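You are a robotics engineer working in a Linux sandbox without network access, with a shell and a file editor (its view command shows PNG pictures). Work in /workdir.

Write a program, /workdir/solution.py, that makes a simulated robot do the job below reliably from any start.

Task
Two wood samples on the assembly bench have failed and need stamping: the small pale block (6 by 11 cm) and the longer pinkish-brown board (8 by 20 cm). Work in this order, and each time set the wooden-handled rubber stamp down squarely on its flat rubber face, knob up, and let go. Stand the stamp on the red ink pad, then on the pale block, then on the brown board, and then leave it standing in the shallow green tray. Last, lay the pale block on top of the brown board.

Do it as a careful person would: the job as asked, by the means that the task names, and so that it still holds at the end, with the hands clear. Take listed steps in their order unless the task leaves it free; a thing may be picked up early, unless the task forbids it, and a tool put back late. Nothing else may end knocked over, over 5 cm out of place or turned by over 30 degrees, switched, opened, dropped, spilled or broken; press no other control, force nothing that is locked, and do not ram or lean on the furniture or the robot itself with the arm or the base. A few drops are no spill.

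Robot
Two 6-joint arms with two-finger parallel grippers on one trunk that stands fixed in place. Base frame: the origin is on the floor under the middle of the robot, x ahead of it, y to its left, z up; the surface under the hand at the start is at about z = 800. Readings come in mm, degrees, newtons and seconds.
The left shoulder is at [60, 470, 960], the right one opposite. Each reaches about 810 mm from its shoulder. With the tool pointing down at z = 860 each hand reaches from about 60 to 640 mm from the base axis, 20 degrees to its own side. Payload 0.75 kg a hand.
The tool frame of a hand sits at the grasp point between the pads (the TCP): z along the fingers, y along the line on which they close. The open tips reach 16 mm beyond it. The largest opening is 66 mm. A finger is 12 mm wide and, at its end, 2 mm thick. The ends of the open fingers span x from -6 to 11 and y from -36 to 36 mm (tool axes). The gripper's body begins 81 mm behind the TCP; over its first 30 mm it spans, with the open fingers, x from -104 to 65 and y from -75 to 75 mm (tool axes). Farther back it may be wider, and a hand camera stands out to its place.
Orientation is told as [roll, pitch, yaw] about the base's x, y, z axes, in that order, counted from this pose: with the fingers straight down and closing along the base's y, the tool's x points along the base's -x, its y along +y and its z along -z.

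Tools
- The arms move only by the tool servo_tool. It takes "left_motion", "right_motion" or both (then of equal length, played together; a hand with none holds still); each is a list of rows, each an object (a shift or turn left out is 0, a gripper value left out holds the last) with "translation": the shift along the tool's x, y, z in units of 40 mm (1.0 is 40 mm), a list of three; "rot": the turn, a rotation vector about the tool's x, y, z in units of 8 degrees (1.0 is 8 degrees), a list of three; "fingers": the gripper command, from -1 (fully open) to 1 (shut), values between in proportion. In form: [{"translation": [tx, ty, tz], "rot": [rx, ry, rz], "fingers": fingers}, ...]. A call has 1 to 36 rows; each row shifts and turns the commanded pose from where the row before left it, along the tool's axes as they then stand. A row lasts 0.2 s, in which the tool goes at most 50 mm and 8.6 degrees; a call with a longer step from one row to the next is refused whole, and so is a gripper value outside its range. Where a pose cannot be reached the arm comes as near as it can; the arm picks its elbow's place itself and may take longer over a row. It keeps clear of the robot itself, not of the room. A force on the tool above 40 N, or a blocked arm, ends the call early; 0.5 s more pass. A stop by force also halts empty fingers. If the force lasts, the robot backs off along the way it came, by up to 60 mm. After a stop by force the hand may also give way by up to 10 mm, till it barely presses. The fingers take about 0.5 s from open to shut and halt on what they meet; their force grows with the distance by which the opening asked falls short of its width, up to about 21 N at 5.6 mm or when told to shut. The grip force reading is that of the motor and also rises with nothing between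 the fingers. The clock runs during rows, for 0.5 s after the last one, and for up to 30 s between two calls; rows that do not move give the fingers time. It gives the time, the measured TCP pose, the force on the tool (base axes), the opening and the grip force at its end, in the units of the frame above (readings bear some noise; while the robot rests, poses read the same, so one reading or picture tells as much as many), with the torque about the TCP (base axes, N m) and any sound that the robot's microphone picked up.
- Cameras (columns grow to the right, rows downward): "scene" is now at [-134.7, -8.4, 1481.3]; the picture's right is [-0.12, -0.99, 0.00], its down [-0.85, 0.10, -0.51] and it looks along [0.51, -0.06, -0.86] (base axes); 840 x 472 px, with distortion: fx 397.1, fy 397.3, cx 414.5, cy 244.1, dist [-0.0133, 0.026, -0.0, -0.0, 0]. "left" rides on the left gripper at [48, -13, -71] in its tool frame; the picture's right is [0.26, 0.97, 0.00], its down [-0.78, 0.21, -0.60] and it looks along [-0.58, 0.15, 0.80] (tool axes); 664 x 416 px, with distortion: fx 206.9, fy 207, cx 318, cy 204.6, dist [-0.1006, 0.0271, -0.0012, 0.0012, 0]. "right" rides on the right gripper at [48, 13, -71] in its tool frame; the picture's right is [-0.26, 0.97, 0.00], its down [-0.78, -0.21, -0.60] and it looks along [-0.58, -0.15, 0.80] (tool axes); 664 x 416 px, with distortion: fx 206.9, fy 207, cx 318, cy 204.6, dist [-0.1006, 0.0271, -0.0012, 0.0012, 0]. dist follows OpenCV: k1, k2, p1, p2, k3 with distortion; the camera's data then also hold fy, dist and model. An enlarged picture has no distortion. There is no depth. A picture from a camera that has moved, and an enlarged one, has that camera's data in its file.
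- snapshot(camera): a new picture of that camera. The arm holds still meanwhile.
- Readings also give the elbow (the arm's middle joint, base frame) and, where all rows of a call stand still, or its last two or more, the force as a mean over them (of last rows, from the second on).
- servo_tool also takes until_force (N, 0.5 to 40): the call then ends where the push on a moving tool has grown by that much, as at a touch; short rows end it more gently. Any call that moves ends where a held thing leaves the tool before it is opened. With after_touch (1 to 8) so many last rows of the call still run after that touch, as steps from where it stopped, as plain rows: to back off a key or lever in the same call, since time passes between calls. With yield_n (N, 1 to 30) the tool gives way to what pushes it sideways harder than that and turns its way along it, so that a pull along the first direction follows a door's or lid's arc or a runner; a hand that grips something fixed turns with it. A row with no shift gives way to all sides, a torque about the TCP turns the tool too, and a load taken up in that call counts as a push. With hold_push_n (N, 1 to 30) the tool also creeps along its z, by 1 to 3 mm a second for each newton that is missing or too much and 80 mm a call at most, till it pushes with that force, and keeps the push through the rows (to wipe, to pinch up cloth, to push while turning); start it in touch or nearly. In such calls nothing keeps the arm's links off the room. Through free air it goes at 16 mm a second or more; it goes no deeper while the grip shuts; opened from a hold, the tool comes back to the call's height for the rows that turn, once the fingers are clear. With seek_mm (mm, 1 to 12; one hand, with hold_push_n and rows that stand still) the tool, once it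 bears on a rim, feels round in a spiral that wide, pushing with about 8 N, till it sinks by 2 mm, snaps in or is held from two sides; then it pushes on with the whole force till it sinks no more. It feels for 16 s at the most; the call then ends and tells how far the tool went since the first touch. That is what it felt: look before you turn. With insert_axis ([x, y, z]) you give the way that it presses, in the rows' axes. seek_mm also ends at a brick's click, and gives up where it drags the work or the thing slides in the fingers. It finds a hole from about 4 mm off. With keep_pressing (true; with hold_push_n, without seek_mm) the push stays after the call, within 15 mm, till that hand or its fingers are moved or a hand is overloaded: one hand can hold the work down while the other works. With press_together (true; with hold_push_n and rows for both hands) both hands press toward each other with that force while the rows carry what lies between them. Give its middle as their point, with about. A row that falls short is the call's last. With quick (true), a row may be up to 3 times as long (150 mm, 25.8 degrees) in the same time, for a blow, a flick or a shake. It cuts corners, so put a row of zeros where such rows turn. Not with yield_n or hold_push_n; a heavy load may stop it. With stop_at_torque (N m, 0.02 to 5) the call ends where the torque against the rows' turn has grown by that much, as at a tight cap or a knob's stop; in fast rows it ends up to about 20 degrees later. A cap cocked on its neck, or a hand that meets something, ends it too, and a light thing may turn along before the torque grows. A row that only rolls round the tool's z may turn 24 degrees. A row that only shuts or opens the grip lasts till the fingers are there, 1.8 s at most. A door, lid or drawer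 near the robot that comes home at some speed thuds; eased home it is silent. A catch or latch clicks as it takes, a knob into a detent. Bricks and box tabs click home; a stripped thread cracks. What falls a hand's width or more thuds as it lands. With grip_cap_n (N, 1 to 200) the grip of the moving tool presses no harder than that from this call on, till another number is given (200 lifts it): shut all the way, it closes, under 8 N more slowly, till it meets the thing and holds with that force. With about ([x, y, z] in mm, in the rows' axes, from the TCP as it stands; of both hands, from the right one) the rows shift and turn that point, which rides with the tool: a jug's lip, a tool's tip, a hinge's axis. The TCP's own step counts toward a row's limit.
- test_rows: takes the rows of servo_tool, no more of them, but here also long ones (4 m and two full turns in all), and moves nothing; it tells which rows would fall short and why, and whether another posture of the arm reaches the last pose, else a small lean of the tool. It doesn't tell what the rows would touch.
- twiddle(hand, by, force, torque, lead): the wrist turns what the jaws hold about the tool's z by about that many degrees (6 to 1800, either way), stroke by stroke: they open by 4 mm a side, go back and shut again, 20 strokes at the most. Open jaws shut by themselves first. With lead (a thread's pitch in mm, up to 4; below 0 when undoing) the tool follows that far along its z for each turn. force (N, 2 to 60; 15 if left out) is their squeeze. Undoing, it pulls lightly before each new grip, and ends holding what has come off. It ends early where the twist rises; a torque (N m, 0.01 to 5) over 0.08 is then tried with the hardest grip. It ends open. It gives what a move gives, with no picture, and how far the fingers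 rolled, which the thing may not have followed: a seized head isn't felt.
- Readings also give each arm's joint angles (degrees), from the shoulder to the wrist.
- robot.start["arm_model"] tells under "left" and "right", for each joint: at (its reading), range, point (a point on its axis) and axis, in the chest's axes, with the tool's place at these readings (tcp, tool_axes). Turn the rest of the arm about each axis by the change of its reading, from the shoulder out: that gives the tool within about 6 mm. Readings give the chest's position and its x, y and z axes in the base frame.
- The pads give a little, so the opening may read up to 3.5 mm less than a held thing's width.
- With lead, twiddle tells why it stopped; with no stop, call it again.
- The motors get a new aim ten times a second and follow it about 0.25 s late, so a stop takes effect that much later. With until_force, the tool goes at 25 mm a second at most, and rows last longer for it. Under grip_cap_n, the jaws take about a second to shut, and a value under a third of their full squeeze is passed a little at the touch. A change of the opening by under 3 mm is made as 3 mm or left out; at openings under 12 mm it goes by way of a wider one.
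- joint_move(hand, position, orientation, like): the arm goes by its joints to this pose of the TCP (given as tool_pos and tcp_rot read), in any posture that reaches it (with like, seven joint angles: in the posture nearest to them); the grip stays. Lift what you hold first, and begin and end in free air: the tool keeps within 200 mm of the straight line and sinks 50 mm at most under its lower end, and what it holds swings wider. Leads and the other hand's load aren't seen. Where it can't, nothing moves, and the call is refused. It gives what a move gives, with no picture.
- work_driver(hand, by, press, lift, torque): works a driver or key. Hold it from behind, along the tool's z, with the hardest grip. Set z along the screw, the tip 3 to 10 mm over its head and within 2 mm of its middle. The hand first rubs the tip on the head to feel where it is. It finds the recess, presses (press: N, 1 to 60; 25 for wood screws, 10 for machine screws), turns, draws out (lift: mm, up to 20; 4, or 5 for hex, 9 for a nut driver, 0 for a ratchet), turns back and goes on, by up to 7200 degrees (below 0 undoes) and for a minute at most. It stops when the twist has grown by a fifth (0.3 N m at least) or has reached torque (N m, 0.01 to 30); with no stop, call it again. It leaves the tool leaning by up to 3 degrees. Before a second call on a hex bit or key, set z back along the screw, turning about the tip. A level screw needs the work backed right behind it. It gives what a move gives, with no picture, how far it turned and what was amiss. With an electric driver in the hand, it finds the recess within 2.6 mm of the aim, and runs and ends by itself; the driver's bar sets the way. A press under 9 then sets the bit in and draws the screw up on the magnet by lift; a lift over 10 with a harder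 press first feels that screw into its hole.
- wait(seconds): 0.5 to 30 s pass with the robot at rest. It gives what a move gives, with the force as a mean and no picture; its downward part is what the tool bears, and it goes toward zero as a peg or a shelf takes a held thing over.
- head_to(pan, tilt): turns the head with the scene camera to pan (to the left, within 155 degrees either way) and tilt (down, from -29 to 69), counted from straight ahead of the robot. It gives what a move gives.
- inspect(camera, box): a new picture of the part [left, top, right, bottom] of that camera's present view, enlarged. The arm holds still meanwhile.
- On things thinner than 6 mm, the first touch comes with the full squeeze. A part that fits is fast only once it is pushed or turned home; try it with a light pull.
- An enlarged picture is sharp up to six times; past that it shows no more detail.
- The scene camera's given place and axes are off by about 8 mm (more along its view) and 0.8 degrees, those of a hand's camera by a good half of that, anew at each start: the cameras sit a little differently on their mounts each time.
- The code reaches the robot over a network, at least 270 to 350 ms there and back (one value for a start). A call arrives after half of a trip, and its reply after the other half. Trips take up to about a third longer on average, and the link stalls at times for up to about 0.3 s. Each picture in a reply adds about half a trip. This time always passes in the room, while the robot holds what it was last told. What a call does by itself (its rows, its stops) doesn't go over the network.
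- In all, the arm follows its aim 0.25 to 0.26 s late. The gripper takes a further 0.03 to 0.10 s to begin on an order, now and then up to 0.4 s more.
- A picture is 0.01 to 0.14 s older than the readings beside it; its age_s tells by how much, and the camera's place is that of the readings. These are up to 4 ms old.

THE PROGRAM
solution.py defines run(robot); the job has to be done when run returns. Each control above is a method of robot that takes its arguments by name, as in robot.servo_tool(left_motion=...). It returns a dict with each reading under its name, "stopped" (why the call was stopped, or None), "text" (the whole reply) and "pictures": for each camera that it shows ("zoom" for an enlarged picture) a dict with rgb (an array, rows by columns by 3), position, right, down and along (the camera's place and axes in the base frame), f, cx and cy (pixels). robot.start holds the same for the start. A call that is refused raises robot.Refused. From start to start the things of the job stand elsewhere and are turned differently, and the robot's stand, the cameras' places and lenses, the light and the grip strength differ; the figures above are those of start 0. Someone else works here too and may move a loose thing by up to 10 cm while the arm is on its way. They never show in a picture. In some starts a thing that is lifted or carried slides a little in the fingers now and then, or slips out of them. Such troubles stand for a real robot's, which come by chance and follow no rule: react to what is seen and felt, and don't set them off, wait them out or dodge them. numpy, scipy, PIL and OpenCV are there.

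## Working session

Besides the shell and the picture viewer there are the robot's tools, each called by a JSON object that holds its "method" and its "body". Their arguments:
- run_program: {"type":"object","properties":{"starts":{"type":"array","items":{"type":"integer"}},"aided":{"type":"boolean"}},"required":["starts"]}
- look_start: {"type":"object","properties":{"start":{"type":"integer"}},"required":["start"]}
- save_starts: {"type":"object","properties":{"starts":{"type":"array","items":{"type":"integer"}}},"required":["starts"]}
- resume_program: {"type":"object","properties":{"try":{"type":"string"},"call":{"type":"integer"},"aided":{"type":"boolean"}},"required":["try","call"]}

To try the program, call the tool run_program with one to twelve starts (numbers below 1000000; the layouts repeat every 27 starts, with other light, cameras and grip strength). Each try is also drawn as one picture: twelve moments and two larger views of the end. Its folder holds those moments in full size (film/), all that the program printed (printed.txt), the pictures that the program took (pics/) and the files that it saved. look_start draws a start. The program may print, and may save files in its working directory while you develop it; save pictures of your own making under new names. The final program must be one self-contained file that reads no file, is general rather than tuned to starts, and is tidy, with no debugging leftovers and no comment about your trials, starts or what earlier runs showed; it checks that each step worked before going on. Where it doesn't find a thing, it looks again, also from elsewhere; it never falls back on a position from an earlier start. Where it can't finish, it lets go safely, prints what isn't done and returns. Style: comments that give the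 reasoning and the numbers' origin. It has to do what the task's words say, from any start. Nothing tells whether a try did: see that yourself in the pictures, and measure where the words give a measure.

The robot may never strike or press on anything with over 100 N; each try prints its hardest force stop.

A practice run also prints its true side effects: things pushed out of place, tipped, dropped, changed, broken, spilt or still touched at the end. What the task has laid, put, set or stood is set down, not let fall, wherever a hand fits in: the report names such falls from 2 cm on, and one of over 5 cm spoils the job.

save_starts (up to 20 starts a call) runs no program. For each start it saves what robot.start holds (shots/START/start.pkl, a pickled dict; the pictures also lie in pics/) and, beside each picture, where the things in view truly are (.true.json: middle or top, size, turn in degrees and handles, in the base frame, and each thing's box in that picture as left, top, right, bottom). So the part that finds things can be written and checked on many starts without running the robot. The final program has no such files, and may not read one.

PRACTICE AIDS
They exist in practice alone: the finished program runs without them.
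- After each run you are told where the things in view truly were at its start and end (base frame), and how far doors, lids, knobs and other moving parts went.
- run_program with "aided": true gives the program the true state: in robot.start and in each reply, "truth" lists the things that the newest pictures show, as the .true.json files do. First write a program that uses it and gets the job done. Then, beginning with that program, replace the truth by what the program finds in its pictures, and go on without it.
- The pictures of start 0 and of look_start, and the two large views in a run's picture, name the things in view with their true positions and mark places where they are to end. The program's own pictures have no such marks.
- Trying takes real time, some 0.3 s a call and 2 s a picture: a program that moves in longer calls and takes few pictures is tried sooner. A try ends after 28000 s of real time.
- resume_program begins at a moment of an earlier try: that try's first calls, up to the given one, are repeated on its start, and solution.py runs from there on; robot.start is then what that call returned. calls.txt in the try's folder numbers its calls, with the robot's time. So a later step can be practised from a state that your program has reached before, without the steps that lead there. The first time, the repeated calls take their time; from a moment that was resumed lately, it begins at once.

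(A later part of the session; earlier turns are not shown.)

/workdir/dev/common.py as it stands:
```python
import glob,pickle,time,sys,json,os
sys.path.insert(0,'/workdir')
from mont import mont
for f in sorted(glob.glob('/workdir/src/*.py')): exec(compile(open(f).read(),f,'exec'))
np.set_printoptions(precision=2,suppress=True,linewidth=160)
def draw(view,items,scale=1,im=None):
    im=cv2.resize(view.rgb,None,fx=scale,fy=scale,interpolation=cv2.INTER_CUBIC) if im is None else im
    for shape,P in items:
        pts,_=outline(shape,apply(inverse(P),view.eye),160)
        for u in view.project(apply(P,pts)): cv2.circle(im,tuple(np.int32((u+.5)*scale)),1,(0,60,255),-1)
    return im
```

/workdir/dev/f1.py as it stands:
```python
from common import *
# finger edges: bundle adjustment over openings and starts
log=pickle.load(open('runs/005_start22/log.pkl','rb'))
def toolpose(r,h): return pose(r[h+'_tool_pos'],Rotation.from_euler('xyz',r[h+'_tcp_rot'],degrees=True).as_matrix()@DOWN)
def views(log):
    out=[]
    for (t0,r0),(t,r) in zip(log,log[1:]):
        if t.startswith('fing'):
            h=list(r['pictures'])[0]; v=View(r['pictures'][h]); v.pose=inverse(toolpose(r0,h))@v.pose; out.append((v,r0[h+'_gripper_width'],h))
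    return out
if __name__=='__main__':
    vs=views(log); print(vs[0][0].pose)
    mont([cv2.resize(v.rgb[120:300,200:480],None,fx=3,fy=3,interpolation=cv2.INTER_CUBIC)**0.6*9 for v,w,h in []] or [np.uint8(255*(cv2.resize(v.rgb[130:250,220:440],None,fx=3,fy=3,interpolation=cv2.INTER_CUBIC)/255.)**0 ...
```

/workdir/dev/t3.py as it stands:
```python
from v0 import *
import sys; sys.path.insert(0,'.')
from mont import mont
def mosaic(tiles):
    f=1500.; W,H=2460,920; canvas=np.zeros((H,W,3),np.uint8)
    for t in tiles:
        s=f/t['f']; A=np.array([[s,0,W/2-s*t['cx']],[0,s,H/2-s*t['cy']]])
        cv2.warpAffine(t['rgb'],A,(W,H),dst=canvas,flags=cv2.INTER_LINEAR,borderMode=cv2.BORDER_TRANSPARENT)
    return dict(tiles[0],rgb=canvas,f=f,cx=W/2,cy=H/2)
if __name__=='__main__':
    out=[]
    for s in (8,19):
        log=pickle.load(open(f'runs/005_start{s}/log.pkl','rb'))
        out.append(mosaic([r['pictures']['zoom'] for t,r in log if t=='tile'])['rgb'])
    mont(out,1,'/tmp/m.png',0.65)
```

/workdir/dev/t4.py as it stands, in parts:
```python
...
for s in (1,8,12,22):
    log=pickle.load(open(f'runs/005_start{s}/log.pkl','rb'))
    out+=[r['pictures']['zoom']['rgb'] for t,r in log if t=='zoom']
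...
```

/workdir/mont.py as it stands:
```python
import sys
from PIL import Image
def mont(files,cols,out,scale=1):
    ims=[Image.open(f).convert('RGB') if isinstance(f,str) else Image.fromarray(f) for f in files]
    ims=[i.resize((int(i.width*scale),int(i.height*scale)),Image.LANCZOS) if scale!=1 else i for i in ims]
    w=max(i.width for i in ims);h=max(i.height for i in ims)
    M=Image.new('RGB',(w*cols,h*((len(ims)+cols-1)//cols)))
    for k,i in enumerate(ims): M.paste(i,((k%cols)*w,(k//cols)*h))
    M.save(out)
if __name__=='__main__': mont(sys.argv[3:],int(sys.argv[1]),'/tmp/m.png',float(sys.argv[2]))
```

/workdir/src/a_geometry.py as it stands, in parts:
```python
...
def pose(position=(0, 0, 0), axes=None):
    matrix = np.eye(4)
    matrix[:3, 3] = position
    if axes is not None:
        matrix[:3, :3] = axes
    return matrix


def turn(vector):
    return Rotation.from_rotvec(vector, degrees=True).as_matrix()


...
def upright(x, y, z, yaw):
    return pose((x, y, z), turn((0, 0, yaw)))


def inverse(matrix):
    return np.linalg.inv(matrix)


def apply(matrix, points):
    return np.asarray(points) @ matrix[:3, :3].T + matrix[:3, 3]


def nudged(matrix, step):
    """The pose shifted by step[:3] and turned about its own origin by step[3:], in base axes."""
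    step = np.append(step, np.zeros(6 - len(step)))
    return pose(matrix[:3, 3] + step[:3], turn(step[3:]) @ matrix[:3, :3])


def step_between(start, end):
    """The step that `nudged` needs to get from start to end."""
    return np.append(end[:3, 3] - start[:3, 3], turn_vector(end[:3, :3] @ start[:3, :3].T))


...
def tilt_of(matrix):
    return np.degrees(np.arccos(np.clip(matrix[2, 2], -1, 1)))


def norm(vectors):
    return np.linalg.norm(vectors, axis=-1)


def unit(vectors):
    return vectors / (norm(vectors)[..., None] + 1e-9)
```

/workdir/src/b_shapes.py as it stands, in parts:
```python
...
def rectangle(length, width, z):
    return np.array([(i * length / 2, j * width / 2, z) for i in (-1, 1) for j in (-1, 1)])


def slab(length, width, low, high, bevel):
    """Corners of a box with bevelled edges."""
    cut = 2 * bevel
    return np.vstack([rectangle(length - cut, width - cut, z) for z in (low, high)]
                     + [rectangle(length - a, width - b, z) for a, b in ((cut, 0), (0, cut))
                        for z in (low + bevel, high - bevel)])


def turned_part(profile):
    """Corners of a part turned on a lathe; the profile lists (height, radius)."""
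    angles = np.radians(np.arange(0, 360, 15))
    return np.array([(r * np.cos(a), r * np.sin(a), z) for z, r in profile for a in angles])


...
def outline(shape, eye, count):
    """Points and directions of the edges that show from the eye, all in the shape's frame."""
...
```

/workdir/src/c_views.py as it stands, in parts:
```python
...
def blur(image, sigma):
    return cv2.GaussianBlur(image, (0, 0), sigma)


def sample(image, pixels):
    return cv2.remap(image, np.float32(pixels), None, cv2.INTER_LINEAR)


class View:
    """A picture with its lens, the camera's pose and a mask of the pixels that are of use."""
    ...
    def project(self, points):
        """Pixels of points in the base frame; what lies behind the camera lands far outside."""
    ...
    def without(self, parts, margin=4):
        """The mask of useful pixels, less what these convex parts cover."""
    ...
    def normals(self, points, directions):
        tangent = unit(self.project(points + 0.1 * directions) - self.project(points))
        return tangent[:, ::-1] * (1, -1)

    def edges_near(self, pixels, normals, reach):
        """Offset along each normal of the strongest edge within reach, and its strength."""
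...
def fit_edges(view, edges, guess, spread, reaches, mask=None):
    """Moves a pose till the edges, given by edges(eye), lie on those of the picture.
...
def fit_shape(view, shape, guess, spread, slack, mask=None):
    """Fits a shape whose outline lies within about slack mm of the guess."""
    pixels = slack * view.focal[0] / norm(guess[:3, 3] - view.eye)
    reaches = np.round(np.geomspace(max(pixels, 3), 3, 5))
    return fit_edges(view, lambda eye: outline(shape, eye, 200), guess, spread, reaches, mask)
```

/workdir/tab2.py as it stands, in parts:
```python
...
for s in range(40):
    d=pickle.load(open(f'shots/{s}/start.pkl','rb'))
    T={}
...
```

View /tmp/m.png

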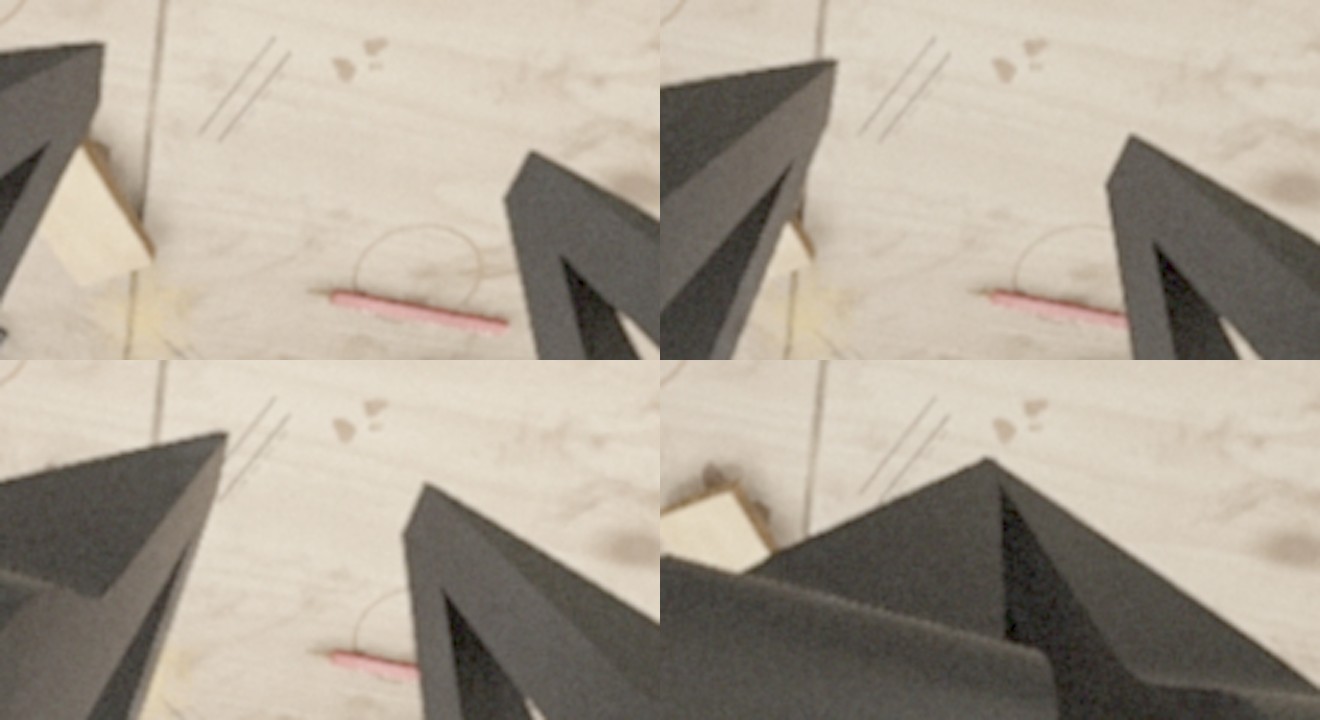

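```bash
cd /workdir; cat > dev/f2.py <<'E'
from f1 import *
sets=[]
for s in (1,8,12,19,22):
    vs=views(pickle.load(open(f'runs/005_start{s}/log.pkl','rb'))); sets.append(vs[:3])
for s in range(40):
    d=pickle.load(open(f'shots/{s}/start.pkl','rb'))
    for h in ('left','right'):
        v=View(d['pictures'][h]); v.pose=inverse(toolpose(d,h))@v.pose; sets.append([(v,d[h+'_gripper_width'],h)])
def corners(m): return np.array([[m[6],m[7],-12],[m[0],m[1],m[2]],[m[3],m[4],m[5]],[m[8],m[9],-12]])
def edges(m,w):
    c=corners(m); P=[];D=[]
    for s in (-1,1):
        k=(c+[0,w/2,0])*[1,s,1]
        for i,n in enumerate((14,8,14)):
            t=np.linspace(.15,.85,n)[:,None]; P.append(k[i]+t*(k[i+1]-k[i])); D.append(np.tile(unit(k[i+1]-k[i]),(n,1)))
    return np.vstack(P),np.vstack(D)
v,w,h=sets[4][0]
def r0(m):
    c=corners(m); out=[]
    for s,A,B,C,D in ((-1,(254.3,144.3),(253,164.7),(220,147.5),(220,231)),(1,(397,180.5),(388.5,197),(440,204),(399.5,250))):
        u=v.project((c+[0,w/2,0])*[1,s,1]); out+=list(u[1]-A)+list(u[2]-B)
        cr=lambda a,b:a[0]*b[1]-a[1]*b[0]
        out+=[cr(unit(np.subtract(C,A)),u[0]-A),cr(unit(np.subtract(D,B)),u[3]-B)]
    return np.array(out+[m[1],m[4],m[9]])
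m=least_squares(r0,[6,0,16,-6,0,16,12,10,-12,0]).x; print(m)
offs=np.zeros((len(sets),6)); SP=np.array([4,4,4,.4,.4,.4])
for it in range(3):
    obs=[]
    for i,vs in enumerate(sets):
        v,w,h=vs[0]
        best=max((fit_edges(v,lambda e:edges(m,w),pose(g),SP,(10,6,4,3,3)) for g in [(0,0,0),(4,0,0),(-4,0,0),(0,4,0),(0,-4,0)]),key=lambda f:f.support)
        offs[i]=step_between(np.eye(4),best.pose)
        if best.support<0.7: print('low',i,best.support,offs[i]); continue
        for v,w,h in vs:
            P,D=edges(m,w); P=apply(best.pose,P); u=v.project(P); n=v.normals(P,D); o,st=v.edges_near(u,n,4)
            obs.append((i,v,w,u+o[:,None]*n,n,(st>4)*(2 if len(vs)>1 else 1)))
    def res(x):
        m=x[:10]; o=x[10:].reshape(-1,6); out=[]
        for i,v,w,u,n,k in obs: out.append(np.sum((v.project(apply(nudged(np.eye(4),o[i]),edges(m,w)[0]))-u)*n,-1)*k/0.5)
        return np.concatenate(out+[(o/SP).ravel()])
    from scipy.sparse import lil_matrix
    N=72; S=lil_matrix((len(obs)*N+offs.size,10+offs.size)); 
    for j,ob in enumerate(obs): S[j*N:(j+1)*N,:10]=1; S[j*N:(j+1)*N,10+6*ob[0]:16+6*ob[0]]=1
    for j in range(offs.size): S[len(obs)*N+j,10+j]=1
    r=least_squares(res,np.r_[m,offs.ravel()],jac_sparsity=S,loss='soft_l1',max_nfev=30,x_scale='jac'); m=r.x[:10]; offs=r.x[10:].reshape(-1,6)
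    print(corners(m),np.median(abs(r.fun)),offs.mean(0),offs.std(0))
print(offs[:12])
E
time python3 dev/f2.py
```

```text
[15.84 -3.59  3.65  7.8  -3.88  2.79 19.29  2.47  2.76 -2.9 ]
low 64 0.375 [ 1.57  4.   -3.41 -0.06  0.    0.09]
low 84 0.5416666666666666 [-7.03  0.53  0.82 -0.3   0.02  0.38]
[[ 15.37   9.96 -12.  ]
 [  9.44   0.1   14.4 ]
 [ -0.25  -0.31  13.48]
 [ -8.51   1.52 -12.  ]] 0.14695531220828426 [-0.12  0.19  0.24  0.05 -0.    0.14] [3.44 3.13 5.06 0.17 0.15 0.7 ]
low 64 0.6944444444444444 [-4.16  3.26 -7.72  0.6  -0.06 -0.85]
low 84 0.5694444444444444 [-4.86 -0.7  -1.28 -0.16  0.04  0.1 ]
[[ 14.4   12.98 -12.  ]
 [  8.74   0.31  16.52]
 [ -1.06  -0.12  15.51]
 [-10.8    2.51 -12.  ]] 0.16969775162765954 [-0.15  0.16  0.13  0.02 -0.    0.05] [3.8  3.14 5.43 0.23 0.18 0.34]
low 84 0.5833333333333334 [-4.4  -0.7  -2.62 -0.13  0.    0.07]
[[ 14.12  13.44 -12.  ]
 [  8.65   0.31  16.48]
 [ -1.2   -0.11  15.49]
 [-11.03   2.61 -12.  ]] 0.17035300905000525 [-0.15  0.25  0.23  0.    0.    0.05] [3.75 3.11 5.39 0.3  0.21 0.37]
[[-4.03  5.35  5.34 -0.82  0.09 -0.67]
 [-0.75  1.59 -4.81 -0.   -0.38  0.5 ]
 [-3.8  -3.98  0.09 -0.05 -0.15  0.24]
 [ 4.11  3.45 -8.31 -0.19  0.01 -0.13]
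 [ 3.03  2.34 -1.56 -0.14 -0.1   0.05]
 [ 2.45  0.18 -1.19  0.57  0.2   0.21]
 [-0.34 -0.06 -0.1   0.2  -0.07 -0.4 ]
 [-4.29  5.63  5.53  0.16  0.03  0.18]
 [-2.95 -7.3  -2.05 -0.08  0.55 -0.22]
 [-3.24  2.34  8.54  0.18 -0.16 -0.06]
 [-2.96  2.43  4.37  0.11 -0.04 -0.37]
 [-4.   -0.34  4.43 -0.06  0.09  0.51]]
real	0m32.655s
user	0m32.187s
sys	0m0.616s
```

```bash
cd /workdir; cat > src/d_bench.py <<'E'

# ---------------------------------------------------------------------------
# The bench's grain as a map: it tells where a camera truly is
# ---------------------------------------------------------------------------

MAP_CORNER = np.array([130, -620])  # the map has a pixel a millimetre, rows along x
MAP_SIZE = np.array([700, 1300])


def bench_points(low, high, step=1):
    x, y = np.meshgrid(*[np.arange(a, b, step, dtype=np.float32) for a, b in zip(low, high)], indexing="ij")
    return np.stack([x, y, np.full_like(x, BENCH_Z)], -1)


def on_bench(eye, rays):
    return (eye + rays * (BENCH_Z - eye[2]) / rays[:, 2:])[:, :2]


def log_colour(rgb):
    """Logs of brightness, red over green and green over blue: light and cast only add to these."""
    red, green, blue = np.moveaxis(np.log(np.float32(rgb) + 8), -1, 0)
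    return np.stack([green, red - green, green - blue], -1)


def grain_of(view, mask, low, high):
    """The fine figure of the bare bench from above, and where there is any."""
    pixels = view.project(bench_points(low, high))
    colour = log_colour(sample(view.rgb, pixels))
    bare = sample(np.float32(mask), pixels) > 0.99
    if not bare.any():
        return np.float32(bare), bare
    # What is far darker or of another hue is clutter, which stands above the plane.
    lit = bare & (colour[..., 0] > np.percentile(colour[bare][::7, 0], 90) - 0.8)
    usual = np.median(colour[lit][::7], axis=0)
    bare = lit & (np.abs(blur(colour, 1.5) - usual)[..., 1:].max(-1) < 0.17)
    bare = cv2.erode(np.uint8(bare), np.ones((5, 5), np.uint8)) > 0
    fine, broad = (blur(colour[..., 0] * bare, sigma) / (blur(np.float32(bare), sigma) + 1e-4) for sigma in (1.2, 6))
    # Clipping at about 3 % contrast lets the faint grain count as much as the bold stains.
    return np.tanh((fine - broad) / 0.03) * bare, bare


class BenchMap:
    def __init__(self, view, mask):
        self.grain, self.bare = grain_of(view, mask, MAP_CORNER, MAP_CORNER + MAP_SIZE)

    def match(self, view, mask, radius, half):
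        """Finds patches of the view in the map.

        Returns the rays to them in the camera's axes, their places in the map and, for each,
        a 2 x 2 weight: a patch of straight grain fixes its place only across the grain.
        """
        span = 3 * (view.eye[2] - BENCH_Z)  # farther off, the bench is seen too flat
        low = np.int32(np.maximum(view.eye[:2] - span, MAP_CORNER))
        high = np.int32(np.minimum(view.eye[:2] + span, MAP_CORNER + MAP_SIZE))
        grain, bare = grain_of(view, mask, low, high)
        filled = cv2.blur(np.float32(bare), (2 * half + 1,) * 2, borderType=cv2.BORDER_CONSTANT)
        filled[:half] = filled[-half:] = filled[:, :half] = filled[:, -half:] = 0
        cells = np.argwhere(filled[::8, ::8] > 0.6) * 8
        distance = norm(cells + low - view.eye[:2])
        cells, distance = cells[distance < span], distance[distance < span]
        if len(cells) > 300:  # favour near patches, which the picture shows best
            chance = np.hypot(distance, span / 3) ** -3
            cells = cells[np.random.default_rng(0).choice(len(cells), 300, False, chance / chance.sum())]
        margin = half + radius
        padded = np.pad(self.grain, margin)
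        seen, mapped, weights = [], [], []
        for i, j in cells:
            a, b = (i, j) + low - MAP_CORNER
            score = cv2.matchTemplate(padded[a:a + 2 * margin + 1, b:b + 2 * margin + 1],
                                      grain[i - half:i + half + 1, j - half:j + half + 1], cv2.TM_CCORR_NORMED)
            _, peak, _, (column, row) = cv2.minMaxLoc(score)
            if peak < 0.4 or not (0 < row < 2 * radius and 0 < column < 2 * radius):
                continue
            s = score[row - 1:row + 2, column - 1:column + 2]
            mixed = (s[0, 2] + s[2, 0] - s[0, 0] - s[2, 2]) / 4
            sharpness = np.array([[2 * peak - s[0, 1] - s[2, 1], mixed], [mixed, 2 * peak - s[1, 0] - s[1, 2]]])
            if np.linalg.det(sharpness) < 1e-5:
                continue
            fraction = np.linalg.solve(sharpness, [(s[2, 1] - s[0, 1]) / 2, (s[1, 2] - s[1, 0]) / 2])
            seen.append((*(low + (i, j)), BENCH_Z))
            mapped.append((*(low + (i + row - radius, j + column - radius) + fraction), BENCH_Z))
            weights.append(np.linalg.cholesky(sharpness / (1.05 - peak)).T * 3)
        rays = (np.reshape(seen, (-1, 3)) - view.eye) @ view.pose[:3, :3]
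        return rays, np.reshape(mapped, (-1, 3)), np.reshape(weights, (-1, 2, 2))

    def locate(self, view, mask):
        """Corrects the view's pose to agree with the map; False, and no change, if it can't."""
        guess = view.pose
        for radius, half in ((45, 20), (10, 16), (4, 14)):
            rays, mapped, weights = self.match(view, mask, radius, half)
            if len(rays) < 12:
                break
            if radius == 45:
                # The wide search brings many false matches: keep those that agree within 0.7 degrees.
                found, _, _, agreeing = cv2.solvePnPRansac(
                    mapped, rays[:, :2] / rays[:, 2:], np.eye(3), None, iterationsCount=500,
                    reprojectionError=0.012, flags=cv2.SOLVEPNP_AP3P)
                if not found:
                    break
                rays, mapped, weights = (column[agreeing.ravel()] for column in (rays, mapped, weights))

            def misses(step):
                camera = nudged(guess, step)
                gap = on_bench(camera[:3, 3], rays @ camera[:3, :3].T) - mapped[:, :2]
                return np.append(np.einsum("nij,nj->ni", weights, gap), step / (15, 15, 15, 4, 4, 4))

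            best = least_squares(misses, step_between(guess, view.pose), loss="cauchy", f_scale=radius / 4)
            view.pose = nudged(guess, best.x)
            view.dbg = (len(rays), int((norm(best.fun[:-6].reshape(-1, 2)) < 1.5).sum()), np.sqrt(np.diag(np.linalg.inv(best.jac.T @ best.jac))))
        else:
            agreeing = norm(best.fun[:-6].reshape(-1, 2)) < 1.5
            if agreeing.sum() >= 20 and agreeing.mean() > 0.4:
                return True
        view.pose = guess
        return False

E
cat > dev/g1.py <<'E'
from f1 import *
from t3 import mosaic
FINGER=np.array([(14.1,13.4,-12),(8.65,.3,16.5),(-1.2,-.1,15.5),(-11,2.6,-12)])
def finger_edges(w):
    P=[];D=[]
    for s in (-1,1):
        k=(FINGER+[0,w/2,0])*[1,s,1]
        for i,n in enumerate((14,8,14)):
            t=np.linspace(.15,.85,n)[:,None]; P.append(k[i]+t*(k[i+1]-k[i])); D.append(np.tile(unit(k[i+1]-k[i]),(n,1)))
    return np.vstack(P),np.vstack(D)
FB=np.array([(9,0,17),(-2,0,16),(25,0,-35),(25,30,-40),(22,50,-55),(-40,0,-75),(-40,80,-75),(20,80,-75),(20,0,-75)])
def fingers(tool,w): return [apply(tool,(FB+[0,w/2,0])*[1,s,1]) for s in (-1,1)]
SH={'rubber stamp':STAMP,'ink pad':PAD,'ash test piece':BLOCK,'walnut sample board':BOARD,'kit tray':TRAY}
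def truth(things):
    T={}
    for t in things:
        if t['name'] in SH and ('top' in t)==(t['name']=='ink pad') and ('centre' in t or 'top' in t):
            p=t.get('centre',t.get('top')); T[SH[t['name']].name]=(SH[t['name']],upright(p[0],p[1],800,t['yaw']))
    return T
def bodies(items): return [apply(P,p) for s,P in items for p in s.parts]
def mountfix(r,h,pic=None):
    v=View(pic or r['pictures'][h]); v.pose=inverse(toolpose(r,h))@v.pose; w=r[h+'_gripper_width']
    best=max((fit_edges(v,lambda e:finger_edges(w),pose(g),np.array([4,4,5,.3,.3,.3]),(10,6,4,3,3)) for g in itertools.product((-4,0,4),(-4,0,4),(0,))),key=lambda f:f.support)
    return inverse(best.pose)@v.pose,best.support
def setup(s):
    log=pickle.load(open(f'runs/005_start{s}/log.pkl','rb')); st=log[0][1]
    sv=View(mosaic([r['pictures']['zoom'] for t,r in log if t=='tile']))
    T=truth([r for t,r in log if t=='scene'][0]['truth'])
    def fitall(): return {n:(sh,fit_shape(sv,sh,P,np.array([15,15,.01,.01,.01,3]),18).pose) for n,(sh,P) in T.items()}
    M=fitall(); mask=sv.without(bodies(M.values()),6)
    B=BenchMap(sv,mask); mounts={}; ms=[]
    for h in ('left','right'):
        mounts[h],sup=mountfix(st,h); v=View(st['pictures'][h]); v.pose=toolpose(st,h)@mounts[h]
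        v.clear=v.without(fingers(toolpose(st,h),66))
        ok=B.locate(v,v.clear); ok=ok and B.locate(v,v.without(bodies(M.values()))); print(h,ok,sup,v.dbg)
        if ok: ms.append((v,B.match(v,v.without(bodies(M.values())),5,16)))
    def res(x):
        out=[x[:2]/.8]
        for k,(v,(rays,mp,W)) in enumerate(ms):
            c=nudged(v.pose,x[2+6*k:8+6*k]); gap=on_bench(c[:3,3],rays@c[:3,:3].T)-on_bench(sv.eye,(mp-sv.eye)@turn((*x[:2],0)).T)
            out.append(np.einsum('nij,nj->ni',W,gap).ravel())
        return np.concatenate(out)
    r=least_squares(res,np.zeros(2+6*len(ms)),loss='cauchy'); print('tilt',r.x[:2],np.sqrt(np.diag(np.linalg.inv(r.jac.T@r.jac)))[:2])
    sv.pose=nudged(sv.pose,[0,0,0,*r.x[:2],0]); M=fitall()
    dz={n:fit_shape(sv,sh,P,np.array([15,15,15,.01,.01,3]),3) for n,(sh,P) in M.items()}
    print({n:(round(f.pose[2,3]-800,1),round(f.support,2)) for n,f in dz.items()})
    d=np.mean([dz[n].pose[2,3]-800 for n in ('brown board','pale block')]); sv.pose=nudged(sv.pose,[0,0,-d])
    T0=T; T={n:(SH_,nudged(f.pose,[0,0,-d])) for (n,f),(SH_,_) in zip(dz.items(),M.values())}
    for n in T: T[n][1][2,3]=800
    M=fitall(); B=BenchMap(sv,sv.without(bodies(M.values()),6))
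    A=np.array([M[n][1][:2,3] for n in M]); Bt=np.array([T0[n][1][:2,3] for n in M]); S,_=cv2.estimateAffinePartial2D(A,Bt,method=cv2.LMEDS)
    z=lambda a:(a-a.mean(0))@[1,1j]; k=np.vdot(z(A),z(Bt))/np.vdot(z(A),z(A)); print('scale',abs(k).round(4),'rot',np.degrees(np.angle(k)).round(2),'shift',(Bt-A).mean(0),'res',abs(z(A)*k-z(Bt)))
    return log,sv,M,B,mounts
if __name__=='__main__':
    ims=[];keep=[]
    for s in (1,8,12,19,22):
        print('== start',s); log,sv,M,B,mounts=setup(s); C=np.eye(4)
        for t,r in log:
            if t=='near': last=r
            if t in('snap','zoom'):
                h=list(r['pictures'])[0] if t=='snap' else h
                v=View(list(r['pictures'].values())[0]); tool=toolpose(last,h); 
                if t=='snap':
                    v.pose=C@tool@mounts[h]; v.clear=v.without(fingers(C@tool,66)); t0=time.time()
                    ok=B.locate(v,v.clear) and B.locate(v,v.without(bodies(M.values()))); C=v.pose@inverse(mounts[h])@inverse(tool)
                    f=fit_shape(v,STAMP,M['stamp'][1],np.array([5,5,3,2,2,3]),5)
                    print(h,ok,v.dbg[:2],v.dbg[2],'err',step_between(tool,C@tool),'stamp',step_between(M['stamp'][1],f.pose),round(f.support,2))
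                    keep.append((v,M['stamp'][1]))
                else:
                    v.pose=C@tool@mounts[h]; keep.append((v,M['stamp'][1])); ims.append(draw(v,M.values()))
        keep.append((sv,M['stamp'][1]))
    mont(ims[:4],2,'/tmp/m.png'); pickle.dump([(v.__dict__,P) for v,P in keep if v.rgb.shape[1]<1000],open('/tmp/stampviews.pkl','wb'))
E
time python3 dev/g1.py
```

```text
== start 1
left True 1.0 (270, 199, array([0.26, 0.26, 0.19, 0.04, 0.04, 0.02]))
right True 0.9861111111111112 (266, 205, array([0.12, 0.17, 0.08, 0.02, 0.02, 0.02]))
tilt [-0.03  0.49] [0.03 0.05]
{'stamp': (np.float64(-22.2), np.float64(0.75)), 'ink pad': (np.float64(15.4), np.float64(0.74)), 'pale block': (np.float64(-8.5), np.float64(1.0)), 'brown board': (np.float64(-5.3), np.float64(0.91))}
scale 1.0147 rot -1.29 shift [-12.9  -19.38] res [10.26  3.09  1.64  5.6 ]
left True (245, 171) [0.16 0.19 0.15 0.02 0.03 0.02] err [10.13 16.38 -0.48  1.34 -1.48 -1.92] stamp [ 1.58 -2.28 -0.55 -0.87  0.8  -0.09] 0.29
left True (254, 177) [0.14 0.18 0.21 0.02 0.04 0.03] err [ 9.8  17.49 -1.05  1.31 -1.57 -2.04] stamp [-1.07  0.64  3.47  0.65  0.52 -0.98] 0.25
left True (265, 199) [0.13 0.14 0.18 0.02 0.04 0.03] err [ 8.66 15.07  0.46  2.55 -1.46 -1.83] stamp [ 2.13 -0.89  1.98 -1.85  0.07 -0.25] 0.59
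left True (213, 162) [0.14 0.2  0.23 0.03 0.05 0.06] err [ 9.33 14.86 -0.05  2.3  -1.22 -1.86] stamp [ 1.79 -0.88  0.54 -0.98 -0.03  0.47] 0.53
left True (279, 208) [0.11 0.12 0.16 0.02 0.03 0.03] err [ 8.1  14.86  0.52  2.45 -1.13 -1.54] stamp [ 3.07 -1.17  0.86 -0.71  0.79  1.41] 0.5
== start 8
left True 1.0 (278, 159, array([0.2 , 0.19, 0.12, 0.03, 0.03, 0.02]))
right True 1.0 (252, 200, array([0.16, 0.14, 0.08, 0.02, 0.03, 0.01]))
tilt [-0.39  0.24] [0.02 0.04]
{'stamp': (np.float64(-1.5), np.float64(0.7)), 'ink pad': (np.float64(24.2), np.float64(0.72)), 'pale block': (np.float64(-0.4), np.float64(0.93)), 'brown board': (np.float64(2.3), np.float64(0.93))}
scale 1.003 rot -0.84 shift [-0.24 -4.31] res [0.62 1.8  1.19 1.31]
left True (270, 230) [0.14 0.16 0.14 0.03 0.04 0.01] err [ 1.27  4.97 -0.24  0.04  1.53  1.22] stamp [ 0.07 -0.14  0.45 -0.14 -0.2   1.52] 0.8
left True (262, 228) [0.1  0.14 0.1  0.03 0.03 0.02] err [ 1.47  6.33 -1.08  0.1   1.41  1.48] stamp [-0.04 -0.64  1.43 -1.54 -1.21 -1.69] 0.79
left True (284, 255) [0.08 0.17 0.09 0.02 0.03 0.03] err [ 4.83  9.51 -0.26  0.51  0.41  2.49] stamp [ 0.36 -0.32  0.84 -0.08 -3.08 -2.18] 0.7
left True (286, 250) [0.07 0.2  0.09 0.03 0.03 0.04] err [ 6.08  9.04 -0.56  0.29  0.46  2.6 ] stamp [-0.03 -0.74  0.69 -0.39 -2.88 -1.57] 0.64
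left True (283, 246) [0.09 0.17 0.1  0.02 0.03 0.03] err [ 3.72  8.99 -0.46  0.44  0.79  2.53] stamp [-0.46 -0.86  1.07 -0.66 -1.17  0.12] 0.75
== start 12
left True 1.0 (257, 171, array([0.18, 0.23, 0.25, 0.03, 0.03, 0.02]))
right True 1.0 (240, 169, array([0.23, 0.17, 0.1 , 0.02, 0.04, 0.01]))
tilt [-0.35 -0.51] [0.03 0.04]
{'stamp': (np.float64(-5.9), np.float64(0.68)), 'ink pad': (np.float64(18.5), np.float64(0.72)), 'pale block': (np.float64(0.9), np.float64(0.96)), 'brown board': (np.float64(4.2), np.float64(0.91)), 'green tray': (np.float64(3.2), np.float64(0.62))}
scale 0.9973 rot -0.53 shift [-0.52  8.29] res [1.32 3.28 1.18 1.13 2.95]
right True (252, 198) [0.14 0.14 0.13 0.02 0.03 0.02] err [ 2.56 -9.59  0.1   1.37  3.41 -5.06] stamp [ 0.9   1.09 -1.3   0.33 -0.28 -2.09] 0.82
right True (261, 219) [0.11 0.12 0.09 0.02 0.02 0.02] err [  2.85 -11.22  -0.41   1.31   3.5   -5.64] stamp [ 1.55  1.58 -2.    2.12 -2.26 -2.42] 0.77
right True (263, 239) [0.12 0.09 0.09 0.03 0.02 0.03] err [ 4.9  -9.9   3.33  1.41  5.61 -4.11] stamp [ 2.8   5.03 -2.41  1.19 -3.23 -3.8 ] 0.75
right True (268, 236) [0.14 0.09 0.09 0.03 0.02 0.04] err [ 5.26 -9.55  2.66  1.32  5.48 -4.18] stamp [ 1.49  4.18 -1.64 -0.48  0.99 -2.31] 0.58
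right True (268, 235) [0.13 0.09 0.11 0.03 0.02 0.03] err [  4.84 -10.57   2.79   1.3    5.44  -4.04] stamp [ 2.53  6.37 -3.29  1.19 -2.67 -3.24] 0.74
== start 19
left True 1.0 (274, 209, array([0.11, 0.15, 0.15, 0.02, 0.02, 0.01]))
right True 1.0 (241, 207, array([0.23, 0.18, 0.12, 0.03, 0.04, 0.01]))
tilt [-0.4 -0.1] [0.03 0.04]
{'stamp': (np.float64(-2.0), np.float64(0.44)), 'ink pad': (np.float64(3.6), np.float64(0.74)), 'pale block': (np.float64(-18.5), np.float64(0.69)), 'brown board': (np.float64(-17.7), np.float64(0.9))}
scale 1.0045 rot 0.58 shift [2.85 8.51] res [0.98 1.53 1.16 1.13]
right True (243, 168) [0.18 0.17 0.11 0.02 0.02 0.02] err [-3.37 -6.37  1.6   1.13  0.22  1.64] stamp [ 0.24 -0.22 -1.33 -1.35  0.24  1.31] 0.85
right True (256, 192) [0.13 0.12 0.08 0.02 0.02 0.02] err [-2.92 -7.55  1.11  1.1   0.21  1.29] stamp [-0.22  1.27 -0.46  0.85  0.24 -2.89] 0.68
right True (228, 199) [0.18 0.12 0.16 0.04 0.02 0.04] err [ 0.63 -9.92  3.29  1.44 -1.05 -0.22] stamp [-0.63 -1.43 -1.25  1.26 -0.5  -3.34] 0.65
right True (238, 192) [0.18 0.11 0.16 0.04 0.02 0.03] err [ 1.04 -9.39  2.65  1.09 -1.18 -0.1 ] stamp [-0.47 -2.62 -0.13  1.02 -0.73 -2.56] 0.65
right True (248, 177) [0.16 0.13 0.1  0.03 0.02 0.03] err [  0.74 -11.57   3.66   1.06  -1.13  -0.11] stamp [-0.78 -3.28 -0.03 -0.49  0.32 -2.94] 0.74
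== start 22
left True 1.0 (283, 240, array([0.15, 0.22, 0.12, 0.04, 0.03, 0.01]))
right True 1.0 (263, 230, array([0.1 , 0.12, 0.09, 0.01, 0.02, 0.01]))
tilt [-0.05  0.12] [0.03 0.03]
{'stamp': (np.float64(-8.2), np.float64(0.59)), 'ink pad': (np.float64(18.7), np.float64(1.0)), 'pale block': (np.float64(-8.5), np.float64(0.99)), 'brown board': (np.float64(-6.8), np.float64(0.98))}
scale 1.0054 rot -0.45 shift [ 2.83 -7.87] res [0.7  1.28 1.41 1.18]
left True (237, 193) [0.13 0.14 0.16 0.02 0.03 0.02] err [-1.02  9.71 -1.44  1.48  0.3  -1.63] stamp [ 0.07  0.12 -1.08  0.12  0.01 -1.61] 0.82
left True (239, 192) [0.09 0.12 0.16 0.02 0.03 0.02] err [-1.26 10.27 -2.85  1.55  0.33 -1.57] stamp [ 1.48 -0.86 -1.87 -0.52  0.13  2.68] 0.76
left True (279, 215) [0.09 0.17 0.12 0.02 0.03 0.03] err [ 2.47 11.26  1.89  2.93 -1.01 -0.35] stamp [-4.63 -0.83  2.35 -0.57 -1.25 -2.14] 0.77
left True (278, 224) [0.1  0.15 0.13 0.02 0.04 0.03] err [ 3.08 10.52  1.42  2.74 -0.68 -0.54] stamp [-4.08 -0.73  1.58 -0.51 -1.57 -1.83] 0.74
left True (278, 213) [0.1  0.14 0.11 0.02 0.03 0.02] err [ 1.53 10.95  2.18  2.77 -0.55 -0.29] stamp [-1.52  0.28  0.53 -0.03  0.53 -1.81] 0.75
real	0m45.561s
user	0m44.730s
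sys	0m2.507s
```

View /tmp/m.png

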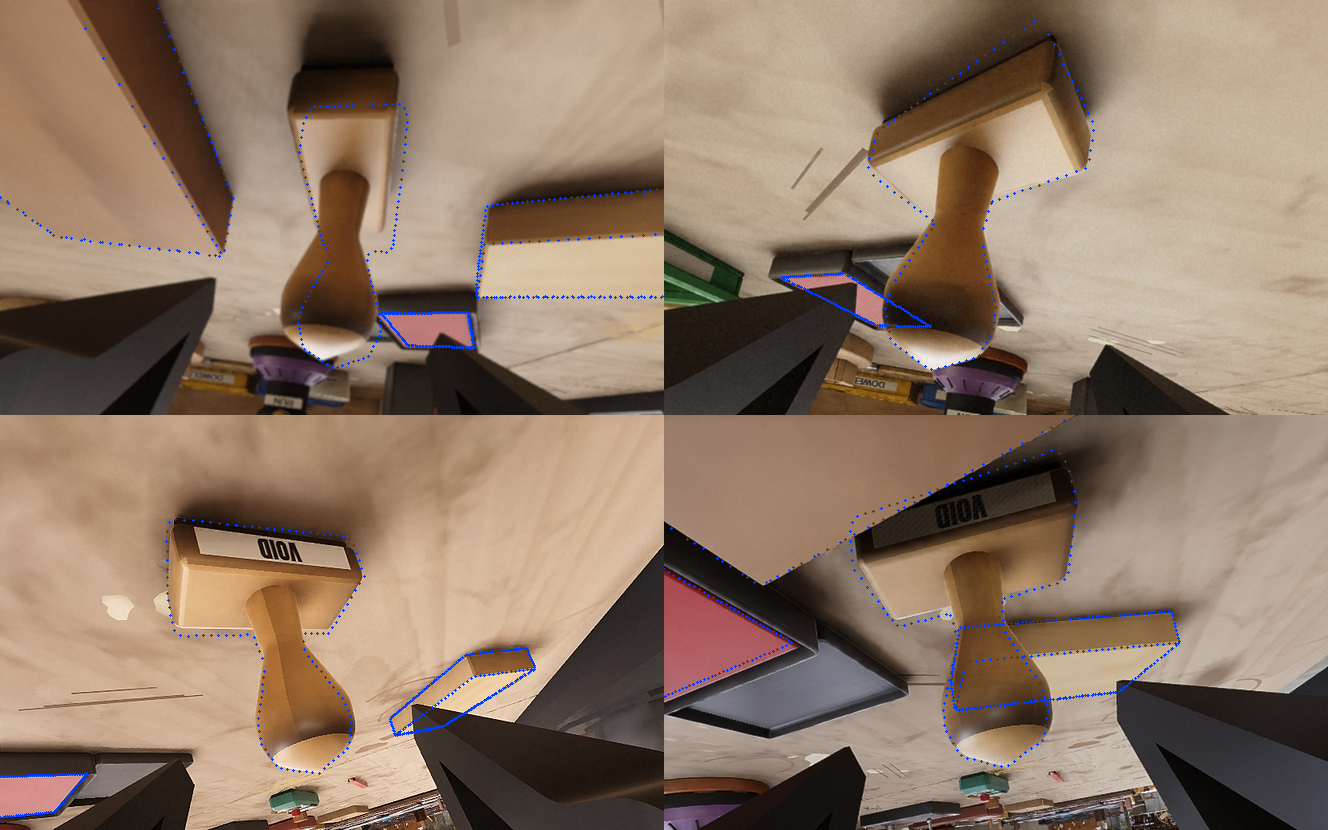

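```bash
cd /workdir; cat > dev/s1.py <<'E'
from common import *
from scipy.spatial import cKDTree
data=[]
for d,P in pickle.load(open('/tmp/stampviews.pkl','rb')):
    v=View.__new__(View); v.__dict__.update(d)
    if v.focal[0]>300: data.append([v,P])
def make(m):
    zt,zr,ins,bev,r0,zn,rn,r50,r56,r62,r67,zc,rc=m
    return STAMP._replace(parts=[turned_part([(zn,rn),(50,r50),(56,r56),(62,r62),(67,r67),(zc,rc),(78,.1)]),turned_part([(zt,r0),(zn,rn)]),np.vstack([slab(62,32,zr,zt,bev),rectangle(62-ins,32-ins,0)])])
m=np.array([18,3,4,2,9,36,7.2,11.5,14,15,14.5,72,12.])
for d in data:
    v,P=d
    d[1]=max((fit_shape(v,make(m),nudged(P,g),np.array([8,8,3,2,2,5]),4) for g in itertools.product((-8,-4,0,4,8),(-8,-4,0,4,8),(0,))),key=lambda f:f.support).pose
for it in range(4):
    obs=[]
    for v,P in data:
        p,d=outline(make(m),apply(inverse(P),v.eye),300); p=apply(P,p); u=v.project(p); n=v.normals(p,d@P[:3,:3].T); o,s=v.edges_near(u,n,6 if it<2 else 3); k=s>1.5
        obs.append((u+o[:,None]*n)[k])
    def res(x):
        out=[];sh=make(x[:13])
        for i,((v,P),U) in enumerate(zip(data,obs)):
            P=nudged(P,x[13+6*i:19+6*i]); p,d=outline(sh,apply(inverse(P),v.eye),400); p=apply(P,p); u=v.project(p); n=v.normals(p,d@P[:3,:3].T)
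            j=cKDTree(u).query(U)[1]; out.append(np.sum((U-u[j])*n[j],-1))
        return np.concatenate(out+[(x[:13]-m)*.3])
    x0=np.r_[m,np.zeros(6*len(data))]; r=res(x0); J=np.stack([(res(x0+.05*e)-r)/.05 for e in np.eye(len(x0))],1); J[abs(J)>30]=0
    dx=np.zeros(len(x0))
    for k in range(8):
        w=1/(1+((r+J@dx)/1.0)**2); dx=-np.linalg.solve((J.T*w)@J+np.eye(len(x0))*.1,(J.T*w)@r)
    m=m+dx[:13]
    for i,d in enumerate(data): d[1]=nudged(d[1],dx[13+6*i:19+6*i])
    print(m,np.median(abs(r+J@dx)))
for v,P in data: print(P[2,3],tilt_of(P),P[:3,2])
mont([draw(v,[(make(m),P)])[:,150:500] for v,P in data],5,'/tmp/m.png')
E
time python3 dev/s1.py
```

```text
[16.63  1.15  4.52  2.31  8.06 35.64  7.1  11.5  15.06 15.67 14.66 71.57 12.14] 0.6102797361010435
[15.    0.84  6.03  2.36  8.07 35.53  7.06 11.5  14.99 15.49 14.63 71.21 12.11] 0.5000545500538864
[15.34  1.92  6.03  2.32  8.19 35.62  7.04 11.5  14.94 15.48 14.57 71.09 12.23] 0.4219146507209407
[15.52  1.82  6.82  2.55  8.23 35.63  7.02 11.5  14.94 15.46 14.6  71.1  12.21] 0.41613145746381186
801.0278295281133 4.045523106281882 [-0.07  0.03  1.  ]
800.992895055723 3.6187162944376055 [-0.06  0.    1.  ]
801.0009043436186 3.600551925041427 [-0.01 -0.06  1.  ]
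800.8970502424875 4.38304907366144 [-0.02 -0.07  1.  ]
801.3951476421316 2.3571666293526765 [-0.04 -0.    1.  ]
real	0m5.062s
user	0m5.541s
sys	0m0.096s
```

View /tmp/m.png

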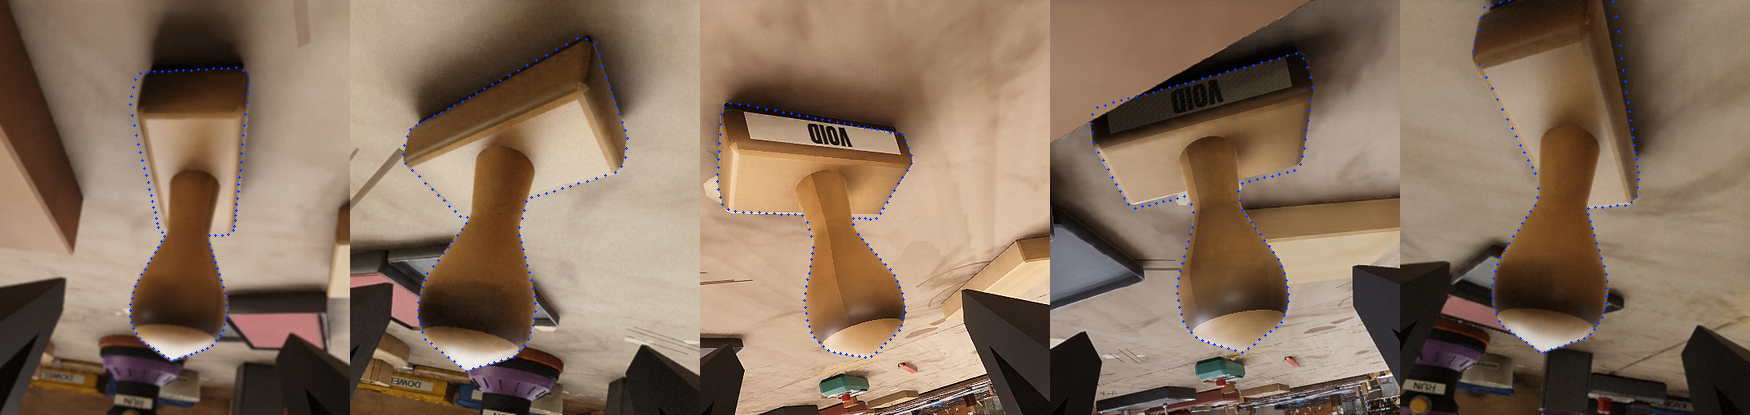

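```bash
cd /workdir; python3 - <<'E'
s=open('dev/s1.py').read()
s=s.replace("zc,rc=m","zc,rc,L,W=m").replace("slab(62,32,zr,zt,bev),rectangle(62-ins,32-ins,0)","slab(L,W,zr,zt,bev),rectangle(L-ins,W-ins,0)")
s=s.replace("m=np.array([18,3,4,2,9,36,7.2,11.5,14,15,14.5,72,12.])","m=np.array([18,3,3,1.5,8.5,36,7.2,12.3,15,16,15,71.5,12.5,62,28])").replace("(50,r50)","(49,r50)")
s=s.replace("x[:13]","x[:15]").replace("13+6*i:19+6*i","15+6*i:21+6*i").replace("dx[:13]","dx[:15]")
s=s.replace("[(x[:15]-m)*.3]","[(x[:15]-m)*.3]+[nudged(P,x[15+6*i:21+6*i])[:2,2]*57*5 for i,(v,P) in enumerate(data)]+[[(P[2,3]+x[17+6*i]-800)*3] for i,(v,P) in enumerate(data)]").replace("np.array([8,8,3,2,2,5])","np.array([8,8,.5,.2,.2,5])").replace("range(4)","range(6)")
open('dev/s1.py','w').write(s)
E
time python3 dev/s1.py
```

```text
[15.5   0.73  2.32  0.69  8.5  34.42  7.16 12.84 15.79 16.09 15.08 71.25 12.56 61.8  28.53] 0.4544380336097631
[15.    0.85  3.92  0.59  8.53 34.53  7.22 12.84 15.85 16.06 15.12 71.14 12.56 61.88 28.76] 0.34104451762670185
[14.88  1.75  3.92  0.36  8.16 34.57  7.23 12.84 15.81 16.   15.03 71.04 12.5  61.81 28.77] 0.2852769907582753
[14.64  1.76  5.63  0.21  8.69 34.33  7.2  12.84 15.93 16.11 15.17 71.2  12.58 62.03 28.93] 0.28032854469322244
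[14.57  1.92  5.63  0.24  8.71 34.37  7.23 12.84 16.   16.16 15.17 71.15 12.63 62.16 29.1 ] 0.31049069634233173
[14.68  2.15  5.63  0.25  8.74 34.43  7.2  12.84 15.95 16.14 15.17 71.22 12.57 62.13 29.15] 0.2951063900945866
799.8893614894828 0.8754599170752656 [0.01 0.   1.  ]
800.1108293263828 0.1159430460294288 [ 0. -0.  1.]
799.6171191815479 0.40353592169082114 [-0.    0.01  1.  ]
799.5099781208938 0.6103724855101385 [0.   0.01 1.  ]
800.4224313490047 0.43992091651986953 [ 0.   -0.01  1.  ]
real	0m6.804s
user	0m7.487s
sys	0m0.121s
```

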